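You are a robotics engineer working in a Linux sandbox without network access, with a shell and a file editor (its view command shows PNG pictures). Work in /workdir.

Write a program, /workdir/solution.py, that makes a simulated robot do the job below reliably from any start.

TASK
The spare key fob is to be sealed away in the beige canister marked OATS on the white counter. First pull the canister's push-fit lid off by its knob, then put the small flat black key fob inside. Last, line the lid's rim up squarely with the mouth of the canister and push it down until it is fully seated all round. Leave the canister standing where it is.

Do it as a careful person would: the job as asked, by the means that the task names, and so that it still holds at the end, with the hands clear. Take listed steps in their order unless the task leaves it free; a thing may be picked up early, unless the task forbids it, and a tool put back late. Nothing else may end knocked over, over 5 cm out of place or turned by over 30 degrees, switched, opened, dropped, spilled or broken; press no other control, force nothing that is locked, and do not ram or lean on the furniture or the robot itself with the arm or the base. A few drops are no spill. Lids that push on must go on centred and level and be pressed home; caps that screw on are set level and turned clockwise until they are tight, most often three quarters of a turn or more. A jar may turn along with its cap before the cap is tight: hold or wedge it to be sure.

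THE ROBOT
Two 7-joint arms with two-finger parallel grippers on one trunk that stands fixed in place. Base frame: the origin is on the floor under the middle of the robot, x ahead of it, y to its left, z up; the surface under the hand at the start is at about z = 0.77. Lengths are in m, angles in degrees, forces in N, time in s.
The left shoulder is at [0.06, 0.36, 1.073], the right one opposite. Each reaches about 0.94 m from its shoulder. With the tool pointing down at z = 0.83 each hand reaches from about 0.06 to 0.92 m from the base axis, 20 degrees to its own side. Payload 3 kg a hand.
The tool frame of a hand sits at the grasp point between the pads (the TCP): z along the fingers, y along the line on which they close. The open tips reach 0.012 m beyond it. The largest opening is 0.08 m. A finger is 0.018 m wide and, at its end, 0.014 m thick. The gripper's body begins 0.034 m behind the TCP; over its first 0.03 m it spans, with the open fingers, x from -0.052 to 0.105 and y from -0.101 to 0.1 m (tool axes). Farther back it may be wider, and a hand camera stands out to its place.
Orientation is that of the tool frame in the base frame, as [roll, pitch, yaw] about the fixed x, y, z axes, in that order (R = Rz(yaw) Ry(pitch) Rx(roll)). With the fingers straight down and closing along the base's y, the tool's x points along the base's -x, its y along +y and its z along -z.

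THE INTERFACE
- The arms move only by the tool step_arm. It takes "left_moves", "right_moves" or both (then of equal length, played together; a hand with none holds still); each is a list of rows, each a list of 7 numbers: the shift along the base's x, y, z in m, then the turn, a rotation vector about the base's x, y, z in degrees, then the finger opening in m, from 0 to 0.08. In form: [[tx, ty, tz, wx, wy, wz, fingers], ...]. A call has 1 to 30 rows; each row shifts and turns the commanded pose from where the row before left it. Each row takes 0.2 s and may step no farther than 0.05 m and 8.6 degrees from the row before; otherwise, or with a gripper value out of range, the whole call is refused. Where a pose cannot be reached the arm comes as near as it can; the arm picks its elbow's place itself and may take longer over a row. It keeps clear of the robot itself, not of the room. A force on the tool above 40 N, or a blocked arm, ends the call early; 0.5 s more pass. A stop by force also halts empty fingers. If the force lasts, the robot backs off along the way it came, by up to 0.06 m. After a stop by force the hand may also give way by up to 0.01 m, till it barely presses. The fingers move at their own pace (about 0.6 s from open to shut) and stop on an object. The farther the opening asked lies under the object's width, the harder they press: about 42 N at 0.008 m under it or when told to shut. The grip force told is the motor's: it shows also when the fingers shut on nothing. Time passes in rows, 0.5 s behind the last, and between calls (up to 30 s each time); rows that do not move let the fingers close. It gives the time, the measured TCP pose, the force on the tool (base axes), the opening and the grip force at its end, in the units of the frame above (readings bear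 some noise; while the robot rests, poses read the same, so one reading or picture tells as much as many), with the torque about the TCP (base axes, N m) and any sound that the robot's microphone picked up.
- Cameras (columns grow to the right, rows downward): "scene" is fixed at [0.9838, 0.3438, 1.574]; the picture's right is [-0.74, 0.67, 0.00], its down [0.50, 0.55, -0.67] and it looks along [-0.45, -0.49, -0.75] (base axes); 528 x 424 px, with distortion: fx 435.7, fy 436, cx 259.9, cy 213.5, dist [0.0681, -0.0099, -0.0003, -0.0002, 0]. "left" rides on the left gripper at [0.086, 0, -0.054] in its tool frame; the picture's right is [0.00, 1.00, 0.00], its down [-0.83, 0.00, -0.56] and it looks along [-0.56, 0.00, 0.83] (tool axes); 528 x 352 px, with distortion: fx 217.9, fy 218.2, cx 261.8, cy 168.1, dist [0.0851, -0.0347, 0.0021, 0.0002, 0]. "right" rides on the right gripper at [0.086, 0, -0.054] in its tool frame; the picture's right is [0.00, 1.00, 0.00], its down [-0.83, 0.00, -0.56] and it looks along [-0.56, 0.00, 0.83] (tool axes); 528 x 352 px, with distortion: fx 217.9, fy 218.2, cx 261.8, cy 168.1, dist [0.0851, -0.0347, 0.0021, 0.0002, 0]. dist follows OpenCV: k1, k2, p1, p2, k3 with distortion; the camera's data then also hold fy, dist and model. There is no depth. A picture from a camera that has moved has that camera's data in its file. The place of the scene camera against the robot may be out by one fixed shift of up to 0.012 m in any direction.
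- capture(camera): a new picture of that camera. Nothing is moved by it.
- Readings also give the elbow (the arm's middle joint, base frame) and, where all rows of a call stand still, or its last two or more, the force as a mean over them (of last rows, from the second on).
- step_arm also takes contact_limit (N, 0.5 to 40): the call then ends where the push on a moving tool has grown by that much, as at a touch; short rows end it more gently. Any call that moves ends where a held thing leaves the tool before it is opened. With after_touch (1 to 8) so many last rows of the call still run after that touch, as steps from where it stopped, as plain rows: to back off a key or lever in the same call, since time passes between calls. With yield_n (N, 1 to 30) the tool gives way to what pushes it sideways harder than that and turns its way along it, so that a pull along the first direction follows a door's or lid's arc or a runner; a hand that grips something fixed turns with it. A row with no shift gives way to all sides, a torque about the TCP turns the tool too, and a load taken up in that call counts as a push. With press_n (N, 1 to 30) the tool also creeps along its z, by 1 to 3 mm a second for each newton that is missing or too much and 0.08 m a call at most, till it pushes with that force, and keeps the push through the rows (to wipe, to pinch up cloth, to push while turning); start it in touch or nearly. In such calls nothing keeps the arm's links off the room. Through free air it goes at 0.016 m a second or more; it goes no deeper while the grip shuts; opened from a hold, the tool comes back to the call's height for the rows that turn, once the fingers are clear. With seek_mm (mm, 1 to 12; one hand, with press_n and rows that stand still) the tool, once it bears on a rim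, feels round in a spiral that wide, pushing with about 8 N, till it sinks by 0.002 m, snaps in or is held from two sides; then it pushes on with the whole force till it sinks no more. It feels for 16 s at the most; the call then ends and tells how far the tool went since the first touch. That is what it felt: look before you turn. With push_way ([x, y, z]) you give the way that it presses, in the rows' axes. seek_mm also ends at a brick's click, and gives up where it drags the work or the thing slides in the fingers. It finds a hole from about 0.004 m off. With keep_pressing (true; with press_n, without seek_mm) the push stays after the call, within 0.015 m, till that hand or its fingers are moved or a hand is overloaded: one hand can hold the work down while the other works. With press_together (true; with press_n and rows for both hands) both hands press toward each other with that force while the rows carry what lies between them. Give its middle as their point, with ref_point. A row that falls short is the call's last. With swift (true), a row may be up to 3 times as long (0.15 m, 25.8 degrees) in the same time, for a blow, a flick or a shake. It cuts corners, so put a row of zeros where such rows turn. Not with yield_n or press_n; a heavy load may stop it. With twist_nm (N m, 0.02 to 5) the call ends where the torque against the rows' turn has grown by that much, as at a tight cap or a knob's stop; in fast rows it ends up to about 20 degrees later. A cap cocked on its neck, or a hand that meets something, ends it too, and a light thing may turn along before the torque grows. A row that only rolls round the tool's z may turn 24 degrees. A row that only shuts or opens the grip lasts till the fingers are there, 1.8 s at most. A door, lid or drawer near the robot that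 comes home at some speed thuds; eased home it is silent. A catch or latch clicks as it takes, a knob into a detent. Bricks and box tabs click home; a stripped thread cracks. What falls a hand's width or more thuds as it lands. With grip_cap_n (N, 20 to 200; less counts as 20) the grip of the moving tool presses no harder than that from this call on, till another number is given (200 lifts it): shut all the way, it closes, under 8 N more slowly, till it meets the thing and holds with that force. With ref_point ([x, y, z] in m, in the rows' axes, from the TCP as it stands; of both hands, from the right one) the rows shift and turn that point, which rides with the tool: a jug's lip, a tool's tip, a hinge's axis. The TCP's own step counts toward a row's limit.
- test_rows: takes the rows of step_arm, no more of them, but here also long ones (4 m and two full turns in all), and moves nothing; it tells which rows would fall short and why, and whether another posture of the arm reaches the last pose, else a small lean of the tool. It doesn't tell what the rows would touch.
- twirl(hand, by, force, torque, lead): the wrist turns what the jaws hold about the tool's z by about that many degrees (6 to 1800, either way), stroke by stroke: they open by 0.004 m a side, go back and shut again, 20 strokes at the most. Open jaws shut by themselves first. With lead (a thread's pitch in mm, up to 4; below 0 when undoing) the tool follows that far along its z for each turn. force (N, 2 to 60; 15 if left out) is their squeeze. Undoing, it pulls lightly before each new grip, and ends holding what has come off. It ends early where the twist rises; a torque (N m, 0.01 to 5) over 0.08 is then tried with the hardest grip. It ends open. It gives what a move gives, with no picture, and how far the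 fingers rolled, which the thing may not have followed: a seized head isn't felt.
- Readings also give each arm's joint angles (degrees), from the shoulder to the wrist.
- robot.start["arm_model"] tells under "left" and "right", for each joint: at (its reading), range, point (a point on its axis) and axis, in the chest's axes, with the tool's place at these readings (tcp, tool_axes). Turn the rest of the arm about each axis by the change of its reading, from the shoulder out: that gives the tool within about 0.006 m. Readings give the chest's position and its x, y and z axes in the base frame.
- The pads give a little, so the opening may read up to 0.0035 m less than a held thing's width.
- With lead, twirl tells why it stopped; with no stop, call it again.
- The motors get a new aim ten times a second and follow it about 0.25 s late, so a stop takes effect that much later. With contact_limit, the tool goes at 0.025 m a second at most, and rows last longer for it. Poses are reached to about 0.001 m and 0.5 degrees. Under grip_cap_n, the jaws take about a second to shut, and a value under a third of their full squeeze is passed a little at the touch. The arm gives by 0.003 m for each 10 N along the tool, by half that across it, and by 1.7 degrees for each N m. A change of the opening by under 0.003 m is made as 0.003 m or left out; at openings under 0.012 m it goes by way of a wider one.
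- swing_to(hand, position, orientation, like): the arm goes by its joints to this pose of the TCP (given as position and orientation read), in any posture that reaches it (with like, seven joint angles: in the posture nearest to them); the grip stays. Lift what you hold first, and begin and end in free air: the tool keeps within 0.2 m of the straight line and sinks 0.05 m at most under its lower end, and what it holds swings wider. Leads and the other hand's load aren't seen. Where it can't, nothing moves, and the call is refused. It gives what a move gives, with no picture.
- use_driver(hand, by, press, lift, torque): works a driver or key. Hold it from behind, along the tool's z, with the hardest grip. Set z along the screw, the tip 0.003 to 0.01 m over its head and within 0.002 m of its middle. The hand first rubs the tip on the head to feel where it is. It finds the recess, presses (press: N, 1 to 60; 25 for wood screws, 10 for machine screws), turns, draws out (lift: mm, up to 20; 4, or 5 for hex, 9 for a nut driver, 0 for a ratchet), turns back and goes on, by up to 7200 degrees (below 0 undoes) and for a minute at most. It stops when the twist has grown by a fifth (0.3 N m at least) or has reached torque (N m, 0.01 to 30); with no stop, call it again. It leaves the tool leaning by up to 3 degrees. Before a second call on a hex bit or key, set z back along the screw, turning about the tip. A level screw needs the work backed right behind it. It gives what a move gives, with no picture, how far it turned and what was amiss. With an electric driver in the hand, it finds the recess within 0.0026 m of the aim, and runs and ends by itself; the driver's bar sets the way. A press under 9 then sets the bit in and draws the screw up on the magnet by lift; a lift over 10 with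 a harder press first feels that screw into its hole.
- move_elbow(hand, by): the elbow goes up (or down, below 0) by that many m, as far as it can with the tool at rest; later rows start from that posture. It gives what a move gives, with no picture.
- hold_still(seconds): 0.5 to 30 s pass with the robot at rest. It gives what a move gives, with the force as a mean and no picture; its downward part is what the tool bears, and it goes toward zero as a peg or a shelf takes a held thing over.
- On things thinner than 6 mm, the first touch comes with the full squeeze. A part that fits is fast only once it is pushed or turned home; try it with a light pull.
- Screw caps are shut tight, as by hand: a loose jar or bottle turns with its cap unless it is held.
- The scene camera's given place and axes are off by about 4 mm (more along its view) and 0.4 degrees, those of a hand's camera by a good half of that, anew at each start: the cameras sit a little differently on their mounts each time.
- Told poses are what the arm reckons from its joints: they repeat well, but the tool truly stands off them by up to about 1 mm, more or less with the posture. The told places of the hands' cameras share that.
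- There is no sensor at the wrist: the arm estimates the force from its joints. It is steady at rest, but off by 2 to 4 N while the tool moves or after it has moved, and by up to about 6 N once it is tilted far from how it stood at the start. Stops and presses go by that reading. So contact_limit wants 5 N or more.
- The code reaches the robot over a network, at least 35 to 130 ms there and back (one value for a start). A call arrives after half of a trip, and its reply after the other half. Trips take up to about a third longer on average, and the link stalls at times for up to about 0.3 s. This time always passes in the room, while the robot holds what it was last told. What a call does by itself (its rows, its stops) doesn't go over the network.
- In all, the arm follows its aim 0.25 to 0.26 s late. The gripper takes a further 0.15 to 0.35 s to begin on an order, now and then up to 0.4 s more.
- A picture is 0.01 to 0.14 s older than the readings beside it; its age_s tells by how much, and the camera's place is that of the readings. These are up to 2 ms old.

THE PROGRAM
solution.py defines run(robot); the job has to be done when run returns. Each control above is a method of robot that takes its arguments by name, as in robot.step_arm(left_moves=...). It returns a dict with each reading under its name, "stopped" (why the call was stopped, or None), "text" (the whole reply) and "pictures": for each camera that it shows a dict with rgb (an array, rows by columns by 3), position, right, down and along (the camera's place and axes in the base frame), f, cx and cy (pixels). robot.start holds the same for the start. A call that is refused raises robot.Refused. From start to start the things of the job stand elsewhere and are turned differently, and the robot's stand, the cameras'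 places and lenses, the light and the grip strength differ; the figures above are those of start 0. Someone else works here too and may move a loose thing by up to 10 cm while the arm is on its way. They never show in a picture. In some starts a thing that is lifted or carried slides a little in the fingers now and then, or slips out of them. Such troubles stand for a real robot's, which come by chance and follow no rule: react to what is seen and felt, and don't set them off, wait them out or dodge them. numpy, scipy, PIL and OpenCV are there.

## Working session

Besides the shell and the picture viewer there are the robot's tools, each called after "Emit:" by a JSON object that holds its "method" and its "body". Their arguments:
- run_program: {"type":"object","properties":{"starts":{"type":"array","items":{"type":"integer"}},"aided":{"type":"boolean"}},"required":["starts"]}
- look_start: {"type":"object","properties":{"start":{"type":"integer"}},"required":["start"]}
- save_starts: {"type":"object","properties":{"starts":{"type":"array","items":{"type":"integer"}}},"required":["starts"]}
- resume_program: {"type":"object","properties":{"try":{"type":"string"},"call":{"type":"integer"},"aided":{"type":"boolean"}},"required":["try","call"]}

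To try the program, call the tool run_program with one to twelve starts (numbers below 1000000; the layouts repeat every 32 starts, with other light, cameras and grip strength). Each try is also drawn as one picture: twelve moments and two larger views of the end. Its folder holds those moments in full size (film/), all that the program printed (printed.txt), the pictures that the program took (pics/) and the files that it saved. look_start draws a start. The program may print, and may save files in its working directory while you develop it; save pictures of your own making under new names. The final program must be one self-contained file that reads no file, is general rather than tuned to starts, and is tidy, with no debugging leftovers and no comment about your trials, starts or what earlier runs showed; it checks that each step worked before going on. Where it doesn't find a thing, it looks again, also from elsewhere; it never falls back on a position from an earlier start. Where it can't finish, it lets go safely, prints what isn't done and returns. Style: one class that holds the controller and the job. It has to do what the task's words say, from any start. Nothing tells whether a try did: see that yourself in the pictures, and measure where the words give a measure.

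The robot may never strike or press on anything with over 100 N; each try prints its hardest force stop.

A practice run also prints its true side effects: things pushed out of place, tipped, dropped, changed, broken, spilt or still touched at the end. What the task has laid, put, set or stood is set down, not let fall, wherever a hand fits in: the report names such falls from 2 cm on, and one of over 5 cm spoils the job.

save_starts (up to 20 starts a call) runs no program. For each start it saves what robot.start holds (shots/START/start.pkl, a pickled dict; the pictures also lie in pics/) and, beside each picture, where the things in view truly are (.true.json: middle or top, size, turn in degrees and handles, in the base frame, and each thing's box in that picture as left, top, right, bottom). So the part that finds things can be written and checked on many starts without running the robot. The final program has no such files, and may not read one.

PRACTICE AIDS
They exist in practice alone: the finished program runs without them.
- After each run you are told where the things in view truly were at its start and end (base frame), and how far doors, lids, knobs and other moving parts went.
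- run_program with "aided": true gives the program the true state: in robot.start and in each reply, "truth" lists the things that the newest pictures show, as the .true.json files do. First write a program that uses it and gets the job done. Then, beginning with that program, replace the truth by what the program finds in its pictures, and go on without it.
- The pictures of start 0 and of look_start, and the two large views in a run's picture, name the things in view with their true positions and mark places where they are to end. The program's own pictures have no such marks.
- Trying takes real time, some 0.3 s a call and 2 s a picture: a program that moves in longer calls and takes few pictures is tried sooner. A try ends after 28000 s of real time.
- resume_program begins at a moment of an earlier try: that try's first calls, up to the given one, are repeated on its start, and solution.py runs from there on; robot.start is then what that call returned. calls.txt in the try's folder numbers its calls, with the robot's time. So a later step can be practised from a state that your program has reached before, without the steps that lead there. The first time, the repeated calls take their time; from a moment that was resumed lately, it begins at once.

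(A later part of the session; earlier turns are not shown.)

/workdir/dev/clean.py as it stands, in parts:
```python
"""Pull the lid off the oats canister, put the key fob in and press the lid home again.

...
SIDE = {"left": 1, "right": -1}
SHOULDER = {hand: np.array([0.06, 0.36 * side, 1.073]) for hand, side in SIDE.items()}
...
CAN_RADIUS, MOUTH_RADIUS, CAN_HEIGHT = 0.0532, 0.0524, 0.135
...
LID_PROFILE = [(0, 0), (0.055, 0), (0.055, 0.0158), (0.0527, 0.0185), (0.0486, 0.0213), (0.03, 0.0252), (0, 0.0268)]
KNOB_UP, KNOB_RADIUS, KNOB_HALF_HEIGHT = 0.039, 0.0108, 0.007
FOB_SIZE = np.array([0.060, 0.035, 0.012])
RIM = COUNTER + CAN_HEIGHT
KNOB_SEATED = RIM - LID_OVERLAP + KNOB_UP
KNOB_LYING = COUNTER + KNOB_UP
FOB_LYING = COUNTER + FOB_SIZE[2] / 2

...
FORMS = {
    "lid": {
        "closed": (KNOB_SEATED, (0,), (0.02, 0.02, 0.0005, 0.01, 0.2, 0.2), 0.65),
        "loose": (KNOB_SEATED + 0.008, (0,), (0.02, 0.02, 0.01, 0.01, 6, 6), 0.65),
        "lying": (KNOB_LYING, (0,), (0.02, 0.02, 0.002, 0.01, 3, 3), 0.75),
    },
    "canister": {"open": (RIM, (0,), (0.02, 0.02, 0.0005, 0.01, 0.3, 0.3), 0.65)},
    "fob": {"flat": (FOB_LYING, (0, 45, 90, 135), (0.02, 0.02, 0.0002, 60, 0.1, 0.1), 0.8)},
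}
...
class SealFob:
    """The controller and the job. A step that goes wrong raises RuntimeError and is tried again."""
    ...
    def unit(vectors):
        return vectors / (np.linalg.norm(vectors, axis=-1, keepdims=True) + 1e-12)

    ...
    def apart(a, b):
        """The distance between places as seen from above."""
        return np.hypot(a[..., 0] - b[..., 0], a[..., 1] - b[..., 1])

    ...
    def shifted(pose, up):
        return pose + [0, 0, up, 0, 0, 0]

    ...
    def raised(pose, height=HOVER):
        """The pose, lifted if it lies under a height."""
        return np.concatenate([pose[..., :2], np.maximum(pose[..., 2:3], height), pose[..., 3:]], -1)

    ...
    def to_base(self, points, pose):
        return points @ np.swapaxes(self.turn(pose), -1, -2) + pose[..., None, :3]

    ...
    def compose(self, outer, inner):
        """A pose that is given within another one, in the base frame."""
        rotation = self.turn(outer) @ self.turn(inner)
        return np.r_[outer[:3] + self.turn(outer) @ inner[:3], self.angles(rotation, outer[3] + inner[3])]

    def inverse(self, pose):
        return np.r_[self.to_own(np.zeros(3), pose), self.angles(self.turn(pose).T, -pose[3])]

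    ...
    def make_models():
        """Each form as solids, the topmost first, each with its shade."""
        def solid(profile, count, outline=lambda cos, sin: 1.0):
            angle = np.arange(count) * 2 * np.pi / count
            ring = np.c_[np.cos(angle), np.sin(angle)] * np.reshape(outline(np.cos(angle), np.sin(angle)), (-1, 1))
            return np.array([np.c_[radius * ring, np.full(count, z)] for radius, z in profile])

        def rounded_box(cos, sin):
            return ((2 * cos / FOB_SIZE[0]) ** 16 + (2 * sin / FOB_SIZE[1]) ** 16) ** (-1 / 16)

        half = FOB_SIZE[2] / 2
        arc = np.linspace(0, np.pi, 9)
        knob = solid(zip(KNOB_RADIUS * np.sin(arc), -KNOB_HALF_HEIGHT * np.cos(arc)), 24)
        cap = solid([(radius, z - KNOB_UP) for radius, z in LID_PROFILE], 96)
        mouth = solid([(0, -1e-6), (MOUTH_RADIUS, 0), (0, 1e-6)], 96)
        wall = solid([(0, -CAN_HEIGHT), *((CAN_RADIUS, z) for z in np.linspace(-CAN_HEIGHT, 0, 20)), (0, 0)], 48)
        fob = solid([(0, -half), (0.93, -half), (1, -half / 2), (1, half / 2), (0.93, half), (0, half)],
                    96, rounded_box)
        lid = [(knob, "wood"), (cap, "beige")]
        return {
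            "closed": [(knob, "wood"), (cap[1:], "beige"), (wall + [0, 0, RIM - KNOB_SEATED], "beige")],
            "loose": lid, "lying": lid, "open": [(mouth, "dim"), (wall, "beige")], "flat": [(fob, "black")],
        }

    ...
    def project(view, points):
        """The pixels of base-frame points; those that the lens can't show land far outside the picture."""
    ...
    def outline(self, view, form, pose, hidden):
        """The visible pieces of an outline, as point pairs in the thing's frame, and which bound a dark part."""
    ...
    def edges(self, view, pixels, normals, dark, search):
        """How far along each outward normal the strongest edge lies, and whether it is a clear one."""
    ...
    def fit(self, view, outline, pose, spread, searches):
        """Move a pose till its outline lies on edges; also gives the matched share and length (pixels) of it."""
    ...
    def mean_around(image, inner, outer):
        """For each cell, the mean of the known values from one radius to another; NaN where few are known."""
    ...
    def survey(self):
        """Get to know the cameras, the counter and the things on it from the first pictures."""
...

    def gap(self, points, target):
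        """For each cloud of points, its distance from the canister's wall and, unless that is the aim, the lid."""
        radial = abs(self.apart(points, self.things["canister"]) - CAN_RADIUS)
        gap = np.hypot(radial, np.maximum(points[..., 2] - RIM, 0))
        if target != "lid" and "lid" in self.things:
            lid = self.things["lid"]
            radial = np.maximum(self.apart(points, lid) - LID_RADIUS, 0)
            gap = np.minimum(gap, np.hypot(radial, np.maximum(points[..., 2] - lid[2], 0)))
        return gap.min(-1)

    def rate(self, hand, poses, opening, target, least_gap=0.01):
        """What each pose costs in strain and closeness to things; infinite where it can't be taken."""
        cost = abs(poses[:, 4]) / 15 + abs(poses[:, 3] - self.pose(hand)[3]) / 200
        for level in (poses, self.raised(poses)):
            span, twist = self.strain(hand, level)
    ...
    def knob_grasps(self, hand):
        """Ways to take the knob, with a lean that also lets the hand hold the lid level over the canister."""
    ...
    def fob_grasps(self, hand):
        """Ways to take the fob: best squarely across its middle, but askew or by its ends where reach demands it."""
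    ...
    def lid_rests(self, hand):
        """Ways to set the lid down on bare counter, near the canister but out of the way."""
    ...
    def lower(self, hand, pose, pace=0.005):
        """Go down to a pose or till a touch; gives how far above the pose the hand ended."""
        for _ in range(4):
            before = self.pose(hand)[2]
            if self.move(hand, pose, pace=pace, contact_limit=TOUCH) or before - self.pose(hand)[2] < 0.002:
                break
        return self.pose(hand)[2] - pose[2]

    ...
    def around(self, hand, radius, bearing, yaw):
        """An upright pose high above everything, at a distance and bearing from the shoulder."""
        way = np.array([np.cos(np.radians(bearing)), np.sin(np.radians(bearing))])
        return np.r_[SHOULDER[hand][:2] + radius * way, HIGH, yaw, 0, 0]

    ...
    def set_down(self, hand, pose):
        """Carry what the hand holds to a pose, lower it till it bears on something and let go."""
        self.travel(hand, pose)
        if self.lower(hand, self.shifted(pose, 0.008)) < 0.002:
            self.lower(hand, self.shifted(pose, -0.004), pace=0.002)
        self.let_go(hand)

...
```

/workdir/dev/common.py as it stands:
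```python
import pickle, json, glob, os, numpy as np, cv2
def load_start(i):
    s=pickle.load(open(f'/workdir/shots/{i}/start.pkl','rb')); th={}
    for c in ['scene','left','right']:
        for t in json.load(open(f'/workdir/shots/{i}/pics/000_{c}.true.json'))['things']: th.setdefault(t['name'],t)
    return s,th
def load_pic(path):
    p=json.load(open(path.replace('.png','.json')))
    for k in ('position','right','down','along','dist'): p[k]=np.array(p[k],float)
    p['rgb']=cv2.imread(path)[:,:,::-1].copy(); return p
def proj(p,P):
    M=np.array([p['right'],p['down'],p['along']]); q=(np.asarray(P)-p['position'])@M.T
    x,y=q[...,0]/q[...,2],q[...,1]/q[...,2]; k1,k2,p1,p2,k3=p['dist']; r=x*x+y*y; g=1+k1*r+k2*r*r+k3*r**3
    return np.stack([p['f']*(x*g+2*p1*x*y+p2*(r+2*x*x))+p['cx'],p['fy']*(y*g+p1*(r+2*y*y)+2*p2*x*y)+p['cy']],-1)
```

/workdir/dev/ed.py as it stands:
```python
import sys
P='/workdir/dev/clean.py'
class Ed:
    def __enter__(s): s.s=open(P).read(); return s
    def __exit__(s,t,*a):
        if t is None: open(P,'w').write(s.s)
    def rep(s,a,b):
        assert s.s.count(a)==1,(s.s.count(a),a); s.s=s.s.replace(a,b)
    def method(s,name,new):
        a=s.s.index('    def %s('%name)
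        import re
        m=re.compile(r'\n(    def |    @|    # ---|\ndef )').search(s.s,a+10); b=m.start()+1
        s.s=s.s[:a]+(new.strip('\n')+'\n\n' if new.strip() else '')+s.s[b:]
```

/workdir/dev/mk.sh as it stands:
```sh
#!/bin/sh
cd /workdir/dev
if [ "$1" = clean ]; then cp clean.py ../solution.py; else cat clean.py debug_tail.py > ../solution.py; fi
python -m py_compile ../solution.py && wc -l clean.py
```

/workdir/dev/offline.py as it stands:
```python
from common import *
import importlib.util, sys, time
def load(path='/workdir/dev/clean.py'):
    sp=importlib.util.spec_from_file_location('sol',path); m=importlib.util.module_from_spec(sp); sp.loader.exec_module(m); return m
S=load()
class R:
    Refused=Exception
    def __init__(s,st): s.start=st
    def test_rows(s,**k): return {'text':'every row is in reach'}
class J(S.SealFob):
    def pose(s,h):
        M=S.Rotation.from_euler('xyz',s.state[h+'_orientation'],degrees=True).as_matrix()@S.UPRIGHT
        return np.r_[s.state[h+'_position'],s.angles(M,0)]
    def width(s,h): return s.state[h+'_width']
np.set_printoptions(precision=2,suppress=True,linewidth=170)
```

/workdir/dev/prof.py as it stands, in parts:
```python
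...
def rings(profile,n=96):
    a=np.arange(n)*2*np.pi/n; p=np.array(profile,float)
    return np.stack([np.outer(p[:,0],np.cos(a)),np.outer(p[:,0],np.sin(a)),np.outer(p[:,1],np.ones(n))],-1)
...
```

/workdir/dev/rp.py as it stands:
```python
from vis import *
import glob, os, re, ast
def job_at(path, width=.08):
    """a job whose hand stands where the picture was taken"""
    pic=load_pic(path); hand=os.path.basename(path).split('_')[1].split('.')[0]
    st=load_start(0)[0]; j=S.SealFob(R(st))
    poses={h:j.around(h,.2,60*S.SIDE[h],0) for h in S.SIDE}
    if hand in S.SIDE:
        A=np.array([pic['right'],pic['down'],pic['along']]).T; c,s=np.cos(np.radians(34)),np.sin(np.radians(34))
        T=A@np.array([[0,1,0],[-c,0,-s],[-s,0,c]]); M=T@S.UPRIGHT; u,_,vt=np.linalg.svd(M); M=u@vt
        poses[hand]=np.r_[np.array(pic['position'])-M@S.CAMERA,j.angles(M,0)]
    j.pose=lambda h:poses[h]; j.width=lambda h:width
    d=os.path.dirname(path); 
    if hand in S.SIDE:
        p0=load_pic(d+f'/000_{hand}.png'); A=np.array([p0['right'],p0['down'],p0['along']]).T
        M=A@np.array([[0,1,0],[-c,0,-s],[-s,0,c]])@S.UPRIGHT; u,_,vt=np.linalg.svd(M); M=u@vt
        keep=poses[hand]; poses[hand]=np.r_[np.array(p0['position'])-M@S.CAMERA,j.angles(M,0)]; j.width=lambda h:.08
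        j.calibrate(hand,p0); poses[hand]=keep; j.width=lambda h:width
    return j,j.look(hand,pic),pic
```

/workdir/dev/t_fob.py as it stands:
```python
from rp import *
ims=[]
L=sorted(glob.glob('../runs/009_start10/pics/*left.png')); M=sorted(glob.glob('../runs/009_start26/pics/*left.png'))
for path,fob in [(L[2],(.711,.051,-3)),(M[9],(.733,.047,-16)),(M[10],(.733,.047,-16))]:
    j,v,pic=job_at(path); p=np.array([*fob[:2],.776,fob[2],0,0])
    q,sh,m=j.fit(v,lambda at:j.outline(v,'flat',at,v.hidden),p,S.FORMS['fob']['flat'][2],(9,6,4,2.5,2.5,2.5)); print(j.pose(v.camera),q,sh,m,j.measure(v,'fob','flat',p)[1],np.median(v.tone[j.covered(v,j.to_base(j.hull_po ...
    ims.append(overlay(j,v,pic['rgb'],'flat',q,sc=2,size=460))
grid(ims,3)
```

View /workdir/dev/t.png

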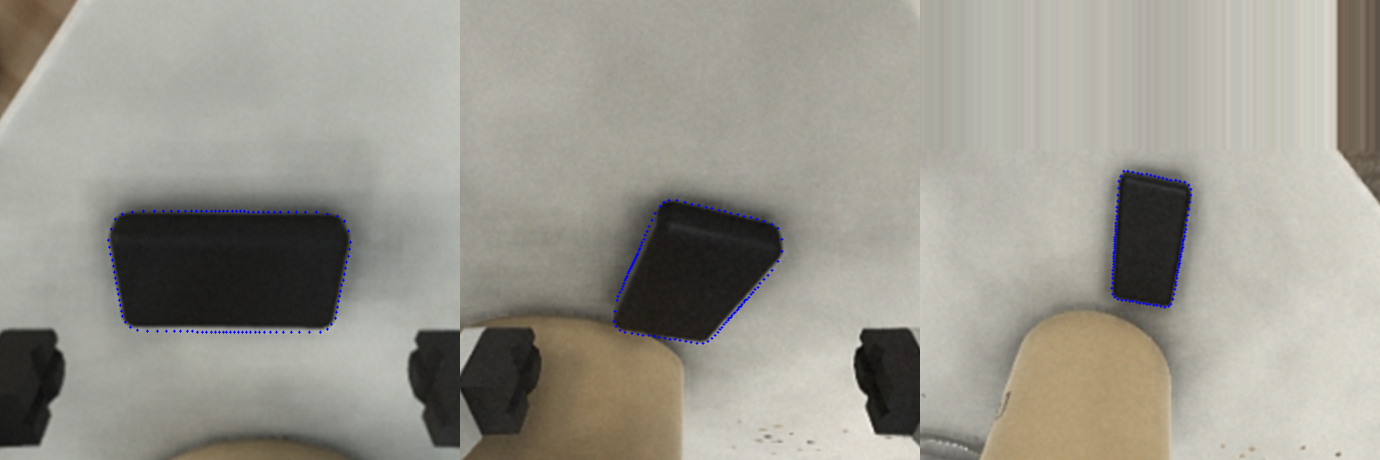

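```bash
cd /workdir/dev && python - <<'E'
from rp import *
print({tuple(load_start(i)[1]['key fob']['size']) for i in range(32)}, {tuple(load_start(i)[1]['canister']['size']) for i in range(32)},{tuple(load_start(i)[1]['lid']['size']) for i in range(32)})
L=sorted(glob.glob('../runs/009_start10/pics/*left.png')); M=sorted(glob.glob('../runs/009_start26/pics/*left.png'))
cases=[(L[2],(.711,.051,-3)),(M[9],(.733,.047,-16)),('../runs/008_start0/pics/040_left.png',(.807,.054,108)),('../runs/008_start0/pics/042_left.png',(.807,.054,108)),('../runs/008_start5/pics/037_right.png',(.697,.01,69)),('../runs/008_start5/pics/039_right.png',(.697,.01,69))]
J_=[(job_at(p),f) for p,f in cases]
def model(L,W,H,r):
    a=np.arange(96)*2*np.pi/96; c,s=np.cos(a),np.sin(a); rings=[]
    for ins,z in [(None,-H/2),(r,-H/2),(.3*r,-H/2+.3*r),(0,-H/2+r),(0,H/2-r),(.3*r,H/2-.3*r),(r,H/2),(None,H/2)]:
        k=0*a if ins is None else ((c/(L/2-ins))**16+(s/(W/2-ins))**16)**(-1/16)
        rings.append(np.c_[k*c,k*s,np.full(96,z)])
    return np.array(rings)
for dims in [(.06,.035,.012,.002),(.06,.035,.012,.003),(.06,.034,.012,.003),(.059,.034,.012,.003),(.06,.034,.012,.004),(.059,.033,.012,.003),(.059,.034,.011,.003)]:
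    out=[]
    for (j,v,pic),f in J_:
        j.models['flat']=[(model(*dims),'black')]; p=np.array([*f[:2],.776,f[2],0,0])
        q,sh,m=j.fit(v,lambda at:j.outline(v,'flat',at,v.hidden),p,S.FORMS['fob']['flat'][2],(9,6,4,2.5,2.5,2.5))
        ends,dark=j.outline(v,'flat',q,v.hidden); pts=ends.mean(1); px=j.project(v,j.to_base(pts,q)); span=np.diff(j.project(v,j.to_base(ends,q)),axis=1)[:,0]; n=j.unit(span[:,::-1]*[1,-1]); ins=j.project(v,j.to_base(pts*[.9,.9,1],q)); n*=np.sign(((px-ins)*n).sum(1))[:,None]
        off,cl=j.edges(v,px,n,dark,4); out.append('%.2f m%.1f s%.1f'%(sh,off.mean(),np.sqrt((off**2).mean())))
    print(dims,' | '.join(out))
E
```

```text
{(0.06, 0.035, 0.012)} {(0.106, 0.106, 0.135)} {(0.112, 0.112, 0.044)}
(0.06, 0.035, 0.012, 0.002) 0.66 m-1.0 s1.3 | 0.40 m-1.3 s1.6 | 1.00 m-0.2 s0.3 | 0.96 m-0.2 s0.5 | 1.00 m-0.3 s0.4 | 0.98 m-0.5 s0.6
(0.06, 0.035, 0.012, 0.003) 1.00 m-0.4 s0.4 | 0.77 m-0.8 s1.3 | 1.00 m0.2 s0.3 | 1.00 m0.3 s0.5 | 1.00 m0.1 s0.2 | 0.99 m0.0 s0.3
(0.06, 0.034, 0.012, 0.003) 1.00 m0.0 s0.2 | 0.90 m-0.3 s0.8 | 0.77 m0.9 s1.1 | 0.76 m1.0 s1.4 | 0.91 m0.7 s0.8 | 0.95 m0.7 s0.9
(0.059, 0.034, 0.012, 0.003) 1.00 m0.3 s0.4 | 0.88 m-0.1 s0.9 | 0.62 m1.0 s1.2 | 0.76 m1.1 s1.4 | 0.87 m0.8 s0.9 | 0.92 m0.9 s1.0
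(0.06, 0.034, 0.012, 0.004) 0.68 m0.7 s0.9 | 0.85 m0.3 s0.8 | 0.47 m1.3 s1.6 | 0.64 m1.7 s2.1 | 0.42 m1.1 s1.2 | 0.47 m1.4 s1.5
(0.059, 0.033, 0.012, 0.003) 0.70 m0.7 s0.9 | 0.87 m0.4 s0.8 | 0.31 m1.6 s1.8 | 0.67 m1.7 s2.2 | 0.33 m1.4 s1.6 | 0.64 m1.6 s2.1
(0.059, 0.034, 0.011, 0.003) 0.86 m0.8 s0.9 | 0.74 m0.3 s0.9 | 0.54 m1.3 s1.5 | 0.52 m1.7 s2.0 | 0.73 m1.1 s1.2 | 0.61 m1.3 s1.5
```

```bash
cd /workdir/dev && python - <<'E'
from ed import *
with Ed() as e:
    a=e.s.index("        def solid(profile"); b=e.s.index("        arc = np.linspace")
    e.s=e.s[:a]+'''        def solid(profile, count, power=2, stretch=0.0):
            """Level rings at each (radius, z); a higher power squares them off, and stretch lengthens them."""
            angle = np.arange(count) * 2 * np.pi / count
            cos, sin = np.cos(angle), np.sin(angle)
            radius, z = np.transpose(list(profile))[..., None]
            reach = ((cos / (radius + stretch + 1e-6)) ** power + (sin / (radius + 1e-6)) ** power) ** (-1 / power)
            return np.stack(np.broadcast_arrays(reach * cos, reach * sin, z), -1)

'''+e.s[b:]
    a=e.s.index("        fob = solid("); b=e.s.index("        lid = [(knob")
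    e.s=e.s[:a]+'''        fob = solid([(radius, -z) for radius, z in FOB_PROFILE] + FOB_PROFILE[::-1], 96, 16, (FOB_LENGTH - FOB_WIDTH) / 2)
'''+e.s[b:]
    e.rep("FOB_SIZE = np.array([0.060, 0.035, 0.012])\n","FOB_LENGTH, FOB_WIDTH, FOB_THICKNESS = 0.06, 0.035, 0.012\nFOB_PROFILE = [(0, 0.006), (0.0145, 0.006), (0.0166, 0.0051), (0.0175, 0.003)]\n")
    e.rep("FOB_SIZE[2] / 2","FOB_THICKNESS / 2"); e.rep("FOB_SIZE[1]","FOB_WIDTH")
    e.rep("(0.02, 0.02, 0.0002, 60, 0.1, 0.1), 0.8)","(0.02, 0.02, 0.001, 60, 0.1, 0.1), 0.75)")
    e.method('gap','''
    def gap(self, points, target):
        """For each cloud of points, its distance from the canister's wall and, unless that is the aim, the lid."""
        def from_rim(centre, radius, top, hollow=False):
            radial = self.apart(points, centre) - radius
            return np.hypot(radial if hollow else np.maximum(radial, 0), np.maximum(points[..., 2] - top, 0)).min(-1)

        gaps = [from_rim(self.things["canister"], CAN_RADIUS, RIM, hollow=True)]
        if target != "lid":
            lid = self.things["lid"]
            gaps += [from_rim(lid, radius, lid[2] + z - KNOB_UP) for radius, z in (LID_PROFILE[2], LID_PROFILE[5])]
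            gaps.append(from_rim(lid, KNOB_RADIUS, lid[2] + KNOB_HALF_HEIGHT))
        return np.min(gaps, 0)
''')
    e.rep('''        if self.lower(hand, self.shifted(pose, 0.008)) < 0.002:
            self.lower(hand, self.shifted(pose, -0.004), pace=0.002)
''','''        self.lower(hand, self.shifted(pose, 0.008))
        self.lower(hand, self.shifted(pose, -0.004), pace=0.002)
''')
E
python t_fob.py; cat > t_mc.py <<'E'
from offline import *
rng=np.random.default_rng(int(sys.argv[1])); res=[]
for i in range(int(sys.argv[1]),32,2):
    s,th=load_start(i); j=S.SealFob(R(s)); j.survey()
    def best(o):
        h=min(o,key=lambda h:o[h][1].min()); p=o[h][0][o[h][1].argmin()]; return h,p,o[h][1].min()
    def at(h,p): j.pose=lambda hh,h=h,p=p: p if hh==h else j.around(hh,.42,0,-25*S.SIDE[hh])
    h,p,c=best({h:j.knob_grasps(h) for h in S.SIDE}); at(h,j.raised(p))
    j.things['lid'][3]=p[3]; j.held=S.SimpleNamespace(grip=j.compose(j.inverse(p),j.things['lid']))
    h,p,c=best({h:j.lid_rests(h)}); j.things['lid']=np.r_[p[:2],S.KNOB_LYING,0,0,0]; j.held=None; at(h,j.raised(p))
    f0=np.r_[th['key fob']['centre'],th['key fob']['yaw'],0,0]; out=[]
    free=j.mean_around((j.heights==0).astype(np.float32)*~j.gangway,0,.02)
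    while len(out)<8:
        a=rng.uniform(0,6.283); f=f0+np.r_[rng.uniform(.04,.1)*np.array([np.cos(a),np.sin(a)]),0,0,0,0]; c=((f[:2]-S.CORNER)/S.CELL).astype(int)
        if j.apart(f,j.things['canister'])<.09 or j.apart(f,j.things['lid'])<.09 or not free[c[0],c[1]]>.8: continue
        j.things['fob']=f; h,p,c=best({h:j.fob_grasps(h) for h in S.SIDE})
        out.append('%4.1f'%c if np.isfinite(c) else ' inf(can %.2f sh %.2f)'%(j.apart(f,j.things['canister']),j.apart(f,S.SHOULDER['left'])))
    print(i,*out,flush=True)
E
(OMP_NUM_THREADS=1 python t_mc.py 0 > mc0.txt &  OMP_NUM_THREADS=1 python t_mc.py 1 > mc1.txt; wait); sort -n mc0.txt mc1.txt
```

```text
[  0.71   0.05   0.81 -92.57   0.45  -0.03] [ 0.71  0.05  0.78 -3.25  0.    0.01] 1.0 326.24132237839257 326.24132237839257 [-1.75  0.01  0.01]
[ 0.72  0.05  0.81  3.58 15.17 -0.11] [  0.74   0.05   0.78 -16.27   0.    -0.  ] 0.7827462793169832 187.44880564331848 114.8483344752489 [-1.83  0.06  0.03]
[ 0.73  0.06  0.99 -6.25 17.73  0.03] [  0.73   0.05   0.78 -15.97  -0.    -0.  ] 1.0 188.4677851396802 188.4677851396802 [-1.61  0.01  0.01]
0  1.9  3.9  5.9  3.3  3.9  2.9  5.6  4.5
1  6.3  8.9  2.9  8.0  3.1  inf(can 0.10 sh 0.67)  inf(can 0.10 sh 0.66)  6.4
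2  5.7  7.7  2.6  inf(can 0.10 sh 0.81)  8.2  2.1  7.3  inf(can 0.17 sh 0.88)
3  inf(can 0.10 sh 0.68)  inf(can 0.10 sh 0.70)  7.4  0.7  inf(can 0.09 sh 0.69)  2.1  4.2  6.2
4  3.0  3.6  1.6  1.6  0.6  2.5  1.3  1.8
5  0.6  0.6  1.2  0.9  0.6  0.6  1.0  0.6
6  2.9  4.7  4.2  7.0  5.0  3.6  4.5  4.8
7  0.2  1.9  4.4  2.0  0.2  1.9  0.5  0.2
8  inf(can 0.31 sh 0.89)  5.2  inf(can 0.36 sh 0.90)  9.4  9.4  6.8  5.2  4.6
9  3.0  inf(can 0.11 sh 0.81)  inf(can 0.09 sh 0.72)  inf(can 0.09 sh 0.76)  2.0  2.3  2.7  1.8
10  9.6  inf(can 0.10 sh 0.81)  7.2  8.0  0.9  inf(can 0.10 sh 0.73)  1.6  1.0
11  3.4  5.3  5.0  5.3  4.1  3.9  5.0  2.6
12  2.9  7.8 11.2  8.1  1.2  6.8  6.3  6.9
13  6.2  4.2  4.0  7.1  4.5  5.3  6.6  5.7
14  inf(can 0.31 sh 0.92) 12.8  inf(can 0.22 sh 0.91)  inf(can 0.24 sh 0.93) 10.8 10.4  inf(can 0.22 sh 0.92)  5.7
15  3.5  3.7  3.4  9.8  4.9  3.4  2.7  3.7
16  4.0 11.4  8.0  9.5  inf(can 0.12 sh 0.90)  inf(can 0.12 sh 0.91)  inf(can 0.23 sh 0.91)  3.7
17  1.4  0.6  0.9  1.6  1.2  2.4  1.2  1.2
18  inf(can 0.41 sh 0.94)  inf(can 0.36 sh 0.89)  6.2  9.4  9.3  8.9  inf(can 0.32 sh 0.91)  inf(can 0.34 sh 0.90)
19  7.4  inf(can 0.19 sh 0.95)  inf(can 0.22 sh 0.90)  9.1  inf(can 0.10 sh 0.85)  inf(can 0.24 sh 0.95)  inf(can 0.12 sh 0.93)  inf(can 0.09 sh 0.87)
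20  inf(can 0.26 sh 0.96)  4.5  inf(can 0.21 sh 0.93)  inf(can 0.19 sh 0.93)  7.4  8.4  7.4  5.2
21  6.8  inf(can 0.32 sh 0.95)  9.6  inf(can 0.28 sh 0.91)  4.4  3.9  inf(can 0.27 sh 0.94)  inf(can 0.22 sh 0.91)
22  2.7  3.7  3.1  3.1  1.5  1.4  2.8  1.5
23  2.7  5.5  5.2  6.7  2.7  5.3  6.5  5.2
24  3.2  inf(can 0.22 sh 0.91)  3.9 12.3  inf(can 0.16 sh 0.91)  8.2  inf(can 0.26 sh 0.93)  inf(can 0.13 sh 0.88)
25  3.0  2.1  4.1  5.2  6.0  1.1  4.1  2.6
26  3.6  2.6  4.5  5.8  3.0  9.9  4.0  6.3
27  6.3  inf(can 0.34 sh 0.97)  7.0  8.8  4.7  inf(can 0.33 sh 0.92)  6.7  inf(can 0.35 sh 0.91)
28  0.8  0.9  1.3  1.0  1.2  0.1  0.6  0.2
29  1.6  0.7  7.6  7.9  0.9  0.7  8.0  1.3
30  2.6  6.0  5.6  6.3  4.9  2.3  3.4  6.9
31  0.8  3.1  1.0  3.5  2.3  2.3  0.9  1.4
```

```bash
cd /workdir/dev && ./mk.sh
```

```text
975 clean.py
```

Emit:
{"method": "run_program", "body": {"starts": [1,2,3,9,10,14,16,19,20,21,24,27], "aided": true}}

```text
start 1: the program ran to its end; ended at 125 s after 85 calls; force stops 0; side effects: none; picture: runs/010_start1/film.png
truly, at the start (base frame, m): canister middle [0.581, -0.134, 0.837], turned -123.0 degrees; key fob middle [0.657, 0.025, 0.776], turned 152.0 degrees; lid middle [0.581, -0.134, 0.913], turned -123.0 degrees; power bank middle [0.573, -0.382, 0.778], turned -133.0 degrees; plant stake middle [0.474, -0.29, 0.772], turned -132.0 degrees; paper towel roll middle [0.863, -0.24, 0.918], turned -135.0 degrees
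truly, at the end (base frame, m): canister middle [0.58, -0.136, 0.837], turned -123.0 degrees; lid middle [0.58, -0.136, 0.912], turned -108.0 degrees; power bank middle [0.573, -0.382, 0.778], turned -133.0 degrees; plant stake middle [0.474, -0.29, 0.772], turned -132.0 degrees
truly, parts that move: litter bin lid turns from 0 (shut) to 80 (open) degrees: -0 at the start, -0 to -0 on the way, -0 at the end
Done: the fob is in the canister and the lid is pressed home.
calls 85 sim 125.0 cpu 6

start 2: the program ran to its end; ended at 74 s after 60 calls; force stops 0; side effects: none; picture: runs/010_start2/film.png
truly, at the start (base frame, m): canister middle [0.746, -0.002, 0.837], turned -24.0 degrees; key fob middle [0.802, 0.118, 0.776], turned -45.0 degrees; lid middle [0.746, -0.002, 0.913], turned -24.0 degrees
truly, at the end (base frame, m): canister middle [0.746, -0.002, 0.837], turned -24.0 degrees; key fob middle [0.824, 0.059, 0.776], turned -45.0 degrees; plant stake middle [0.545, -0.29, 0.772], turned -132.0 degrees
truly, parts that move: litter bin lid turns from 0 (shut) to 80 (open) degrees: -0 at the start, -0 to -0 on the way, -0 at the end; litter bin clasp turns from 0 (shut) to 80 (open) degrees: -0 at the start, -0 to -0 on the way, -0 at the end
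Trouble: there is no clear way to reach the fob.
Trouble: there is no clear way to reach the fob.
Trouble: there is no clear way to reach the fob.
Trouble: there is no clear way to reach the fob.
Trouble: there is no clear way to reach the fob.
Trouble: there is no clear way to reach the fob.
Not done: the fob is not in the canister; the lid is not pressed home.
calls 60 sim 73.9 cpu 10

start 3: the program ran to its end; ended at 126 s after 87 calls; force stops 0; side effects: none; picture: runs/010_start3/film.png
truly, at the start (base frame, m): canister middle [0.595, -0.124, 0.837], turned 167.0 degrees; key fob middle [0.672, 0.045, 0.776], turned 32.0 degrees; lid middle [0.595, -0.124, 0.913], turned 167.0 degrees; paper towel roll middle [0.863, -0.24, 0.918], turned -135.0 degrees; power bank middle [0.573, -0.382, 0.778], turned -133.0 degrees; plant stake middle [0.474, -0.29, 0.772], turned -132.0 degrees
truly, at the end (base frame, m): canister middle [0.595, -0.123, 0.837], turned 167.0 degrees; key fob middle [0.595, -0.124, 0.78], turned 23.0 degrees; lid middle [0.596, -0.123, 0.912], turned 167.0 degrees; power bank middle [0.573, -0.382, 0.778], turned -133.0 degrees; plant stake middle [0.474, -0.29, 0.772], turned -132.0 degrees
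truly, parts that move: litter bin lid turns from 0 (shut) to 80 (open) degrees: -0 at the start, -0 to -0 on the way, -0 at the end
Done: the fob is in the canister and the lid is pressed home.
calls 87 sim 125.6 cpu 6

start 9: the program ran to its end; ended at 140 s after 88 calls; force stops 0; side effects: none; picture: runs/010_start9/film.png
truly, at the start (base frame, m): canister middle [0.664, -0.121, 0.837], turned -5.0 degrees; key fob middle [0.737, 0.024, 0.776], turned 155.0 degrees; lid middle [0.664, -0.121, 0.913], turned -5.0 degrees; plant stake middle [0.544, -0.29, 0.772], turned -132.0 degrees; power bank middle [0.643, -0.382, 0.778], turned -133.0 degrees; paper towel roll middle [0.933, -0.24, 0.918], turned -135.0 degrees
truly, at the end (base frame, m): canister middle [0.666, -0.121, 0.837], turned -5.0 degrees; key fob middle [0.668, -0.12, 0.78], turned 152.0 degrees; lid middle [0.666, -0.121, 0.912], turned 10.0 degrees; plant stake middle [0.544, -0.29, 0.772], turned -132.0 degrees
truly, parts that move: litter bin lid turns from 0 (shut) to 80 (open) degrees: -0 at the start, -0 to -0 on the way, -0 at the end
Done: the fob is in the canister and the lid is pressed home.
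calls 88 sim 139.6 cpu 6

start 10: the program ran to its end; ended at 194 s after 123 calls; force stops 0; side effects: none; picture: runs/010_start10/film.png
truly, at the start (base frame, m): canister middle [0.717, -0.092, 0.837], turned 48.0 degrees; key fob middle [0.711, 0.052, 0.776], turned -3.0 degrees; lid middle [0.717, -0.092, 0.913], turned 48.0 degrees; paper towel roll middle [0.863, -0.24, 0.918], turned -135.0 degrees; power bank middle [0.573, -0.382, 0.778], turned -133.0 degrees; plant stake middle [0.474, -0.29, 0.772], turned -132.0 degrees
truly, at the end (base frame, m): canister middle [0.72, -0.091, 0.837], turned 48.0 degrees; key fob middle [0.727, -0.097, 0.78], turned 3.0 degrees; power bank middle [0.573, -0.382, 0.778], turned -133.0 degrees; plant stake middle [0.474, -0.29, 0.772], turned -132.0 degrees
truly, parts that move: litter bin lid turns from 0 (shut) to 80 (open) degrees: -0 at the start, -0 to -0 on the way, -0 at the end
Trouble: the left hand was stopped: stopped in row 6 (left hand): the held thing left the tool; the commanded pose is now the measured one.
While backing off: the fob slipped from the fingers.
Trouble: the fob slipped from the fingers.
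Done: the fob is in the canister and the lid is pressed home.
calls 123 sim 194.3 cpu 10

start 14: the program ran to its end; ended at 138 s after 100 calls; force stops 0; side effects: none; picture: runs/010_start14/film.png
truly, at the start (base frame, m): canister middle [0.795, -0.107, 0.837], turned -178.0 degrees; key fob middle [0.875, 0.124, 0.776], turned 135.0 degrees; lid middle [0.795, -0.107, 0.913], turned -178.0 degrees; plant stake middle [0.58, -0.325, 0.772], turned -132.0 degrees
truly, at the end (base frame, m): canister middle [0.796, -0.107, 0.837], turned -178.0 degrees; plant stake middle [0.58, -0.325, 0.772], turned -132.0 degrees
truly, parts that move: litter bin lid turns from 0 (shut) to 80 (open) degrees: -0 at the start, -0 to -0 on the way, -0 at the end; litter bin clasp turns from 0 (shut) to 80 (open) degrees: -0 at the start, -0 to -0 on the way, -0 at the end
Done: the fob is in the canister and the lid is pressed home.
calls 100 sim 138.1 cpu 6

start 16: the program ran to its end; ended at 388 s after 261 calls; force stops 0; side effects: none; picture: runs/010_start16/film.png
truly, at the start (base frame, m): canister middle [0.737, -0.127, 0.837], turned 1.0 degrees; key fob middle [0.824, -0.012, 0.776], turned 84.0 degrees; lid middle [0.737, -0.127, 0.913], turned 1.0 degrees; plant stake middle [0.545, -0.361, 0.772], turned -132.0 degrees; power bank middle [0.644, -0.452, 0.778], turned -133.0 degrees; paper towel roll middle [0.933, -0.311, 0.918], turned -135.0 degrees; paper towel stand middle [0.933, -0.311, 0.95], turned -95.0 degrees
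truly, at the end (base frame, m): canister middle [0.737, -0.127, 0.837], turned 1.0 degrees; key fob middle [0.832, -0.013, 0.776], turned 106.0 degrees; plant stake middle [0.545, -0.361, 0.772], turned -132.0 degrees
truly, parts that move: litter bin lid turns from 0 (shut) to 80 (open) degrees: -0 at the start, -0 to -0 on the way, -0 at the end
Trouble: there is no clear way to reach the canister.
Trouble: there is no clear way to reach the canister.
Trouble: there is no clear way to reach the canister.
Trouble: there is no clear way to reach the canister.
Trouble: there is no clear way to reach the canister.
Trouble: there is no clear way to reach the canister.
Not done: the fob is not in the canister; the lid is not pressed home.
calls 261 sim 388.0 cpu 13

start 19: the program ran to its end; ended at 402 s after 270 calls; force stops 0; side effects: none; picture: runs/010_start19/film.png
truly, at the start (base frame, m): canister middle [0.791, -0.097, 0.837], turned -8.0 degrees; key fob middle [0.878, 0.048, 0.776], turned -147.0 degrees; lid middle [0.791, -0.097, 0.913], turned -8.0 degrees; plant stake middle [0.544, -0.361, 0.772], turned -132.0 degrees; power bank middle [0.643, -0.453, 0.778], turned -133.0 degrees; paper towel roll middle [0.933, -0.311, 0.918], turned -135.0 degrees
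truly, at the end (base frame, m): canister middle [0.791, -0.097, 0.837], turned -8.0 degrees; key fob middle [0.869, 0.042, 0.776], turned -149.0 degrees; plant stake middle [0.544, -0.361, 0.772], turned -132.0 degrees
truly, parts that move: litter bin lid turns from 0 (shut) to 80 (open) degrees: -0 at the start, -0 to -0 on the way, -0 at the end; litter bin clasp turns from 0 (shut) to 80 (open) degrees: -0 at the start, -0 to -0 on the way, -0 at the end
Trouble: there is no clear way to reach the canister.
Trouble: there is no clear way to reach the canister.
Trouble: the canister is not to be seen.
Trouble: there is no clear way to reach the canister.
Trouble: there is no clear way to reach the canister.
Trouble: there is no clear way to reach the canister.
Not done: the fob is not in the canister; the lid is not pressed home.
calls 270 sim 402.4 cpu 15

start 20: the program ran to its end; ended at 357 s after 232 calls; force stops 0; side effects: none; picture: runs/010_start20/film.png
truly, at the start (base frame, m): canister middle [0.781, -0.105, 0.837], turned -143.0 degrees; key fob middle [0.875, 0.079, 0.776], turned -100.0 degrees; power bank middle [0.643, -0.382, 0.778], turned -133.0 degrees; plant stake middle [0.544, -0.29, 0.772], turned -132.0 degrees; lid middle [0.781, -0.105, 0.913], turned -143.0 degrees; trash bag box middle [0.774, -0.562, 0.842], turned -139.0 degrees; paper towel roll middle [0.933, -0.24, 0.918], turned -135.0 degrees; pack of folded trash bags middle [0.774, -0.562, 0.828], turned -139.0 degrees
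truly, at the end (base frame, m): canister middle [0.781, -0.105, 0.837], turned -143.0 degrees; key fob middle [0.911, 0.102, 0.776], turned -62.0 degrees; plant stake middle [0.544, -0.29, 0.772], turned -132.0 degrees
truly, parts that move: litter bin lid turns from 0 (shut) to 80 (open) degrees: -0 at the start, -0 to -0 on the way, -0 at the end
Trouble: the fob slipped from the fingers.
Trouble: the fob slipped from the fingers.
Trouble: there is no clear way to reach the canister.
Trouble: there is no clear way to reach the canister.
Trouble: there is no clear way to reach the canister.
Trouble: there is no clear way to reach the canister.
While backing off: the fob slipped from the fingers.
Not done: the fob is not in the canister; the lid is not pressed home.
calls 232 sim 357.1 cpu 15

start 21: the program ran to its end; ended at 147 s after 99 calls; force stops 0; side effects: none; picture: runs/010_start21/film.png
truly, at the start (base frame, m): canister middle [0.769, -0.069, 0.837], turned -146.0 degrees; key fob middle [0.901, 0.123, 0.776], turned -161.0 degrees; lid middle [0.769, -0.069, 0.913], turned -146.0 degrees; plant stake middle [0.58, -0.255, 0.772], turned -132.0 degrees
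truly, at the end (base frame, m): canister middle [0.769, -0.069, 0.837], turned -146.0 degrees; key fob middle [0.967, 0.123, 0.776], turned -144.0 degrees
truly, parts that move: litter bin lid turns from 0 (shut) to 80 (open) degrees: -0 at the start, -0 to -0 on the way, -0 at the end
Trouble: the fob slipped from the fingers.
Trouble: the fob slipped from the fingers.
Trouble: there is no clear way to reach the fob.
Trouble: there is no clear way to reach the fob.
Trouble: there is no clear way to reach the fob.
Trouble: there is no clear way to reach the fob.
Not done: the fob is not in the canister; the lid is not pressed home.
calls 99 sim 147.3 cpu 12

start 24: the program ran to its end; ended at 135 s after 87 calls; force stops 0; side effects: none; picture: runs/010_start24/film.png
truly, at the start (base frame, m): canister middle [0.753, -0.169, 0.837], turned -48.0 degrees; key fob middle [0.845, 0.012, 0.776], turned 45.0 degrees; plant stake middle [0.509, -0.325, 0.772], turned -132.0 degrees; power bank middle [0.608, -0.417, 0.778], turned -133.0 degrees; lid middle [0.753, -0.169, 0.913], turned -48.0 degrees
truly, at the end (base frame, m): canister middle [0.754, -0.168, 0.837], turned -48.0 degrees; key fob middle [0.764, -0.164, 0.78], turned -133.0 degrees; plant stake middle [0.509, -0.325, 0.772], turned -132.0 degrees; lid middle [0.754, -0.168, 0.912], turned -48.0 degrees; power bank middle [0.608, -0.417, 0.778], turned -133.0 degrees
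truly, parts that move: litter bin lid turns from 0 (shut) to 80 (open) degrees: -0 at the start, -0 to -0 on the way, -0 at the end
Done: the fob is in the canister and the lid is pressed home.
calls 87 sim 135.1 cpu 6

start 27: the program ran to its end; ended at 377 s after 272 calls; force stops 0; side effects: none; picture: runs/010_start27/film.png
truly, at the start (base frame, m): canister middle [0.759, -0.133, 0.837], turned -130.0 degrees; key fob middle [0.905, 0.135, 0.776], turned 28.0 degrees; lid middle [0.759, -0.133, 0.913], turned -130.0 degrees
truly, at the end (base frame, m): canister middle [0.76, -0.133, 0.837], turned -130.0 degrees; key fob middle [0.911, 0.12, 0.776], turned 10.0 degrees; plant stake middle [0.545, -0.29, 0.772], turned -132.0 degrees
truly, parts that move: litter bin lid turns from 0 (shut) to 80 (open) degrees: -0 at the start, -0 to -0 on the way, -0 at the end; litter bin clasp turns from 0 (shut) to 80 (open) degrees: -0 at the start, -0 to -0 on the way, -0 at the end
Trouble: there is no clear way to reach the canister.
Trouble: there is no clear way to reach the canister.
Trouble: there is no clear way to reach the canister.
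While backing off: the fob slipped from the fingers.
Trouble: the fob slipped from the fingers.
Trouble: there is no clear way to reach the canister.
Trouble: the fob slipped from the fingers.
Not done: the fob is not in the canister; the lid is not pressed home.
calls 272 sim 377.1 cpu 20
```

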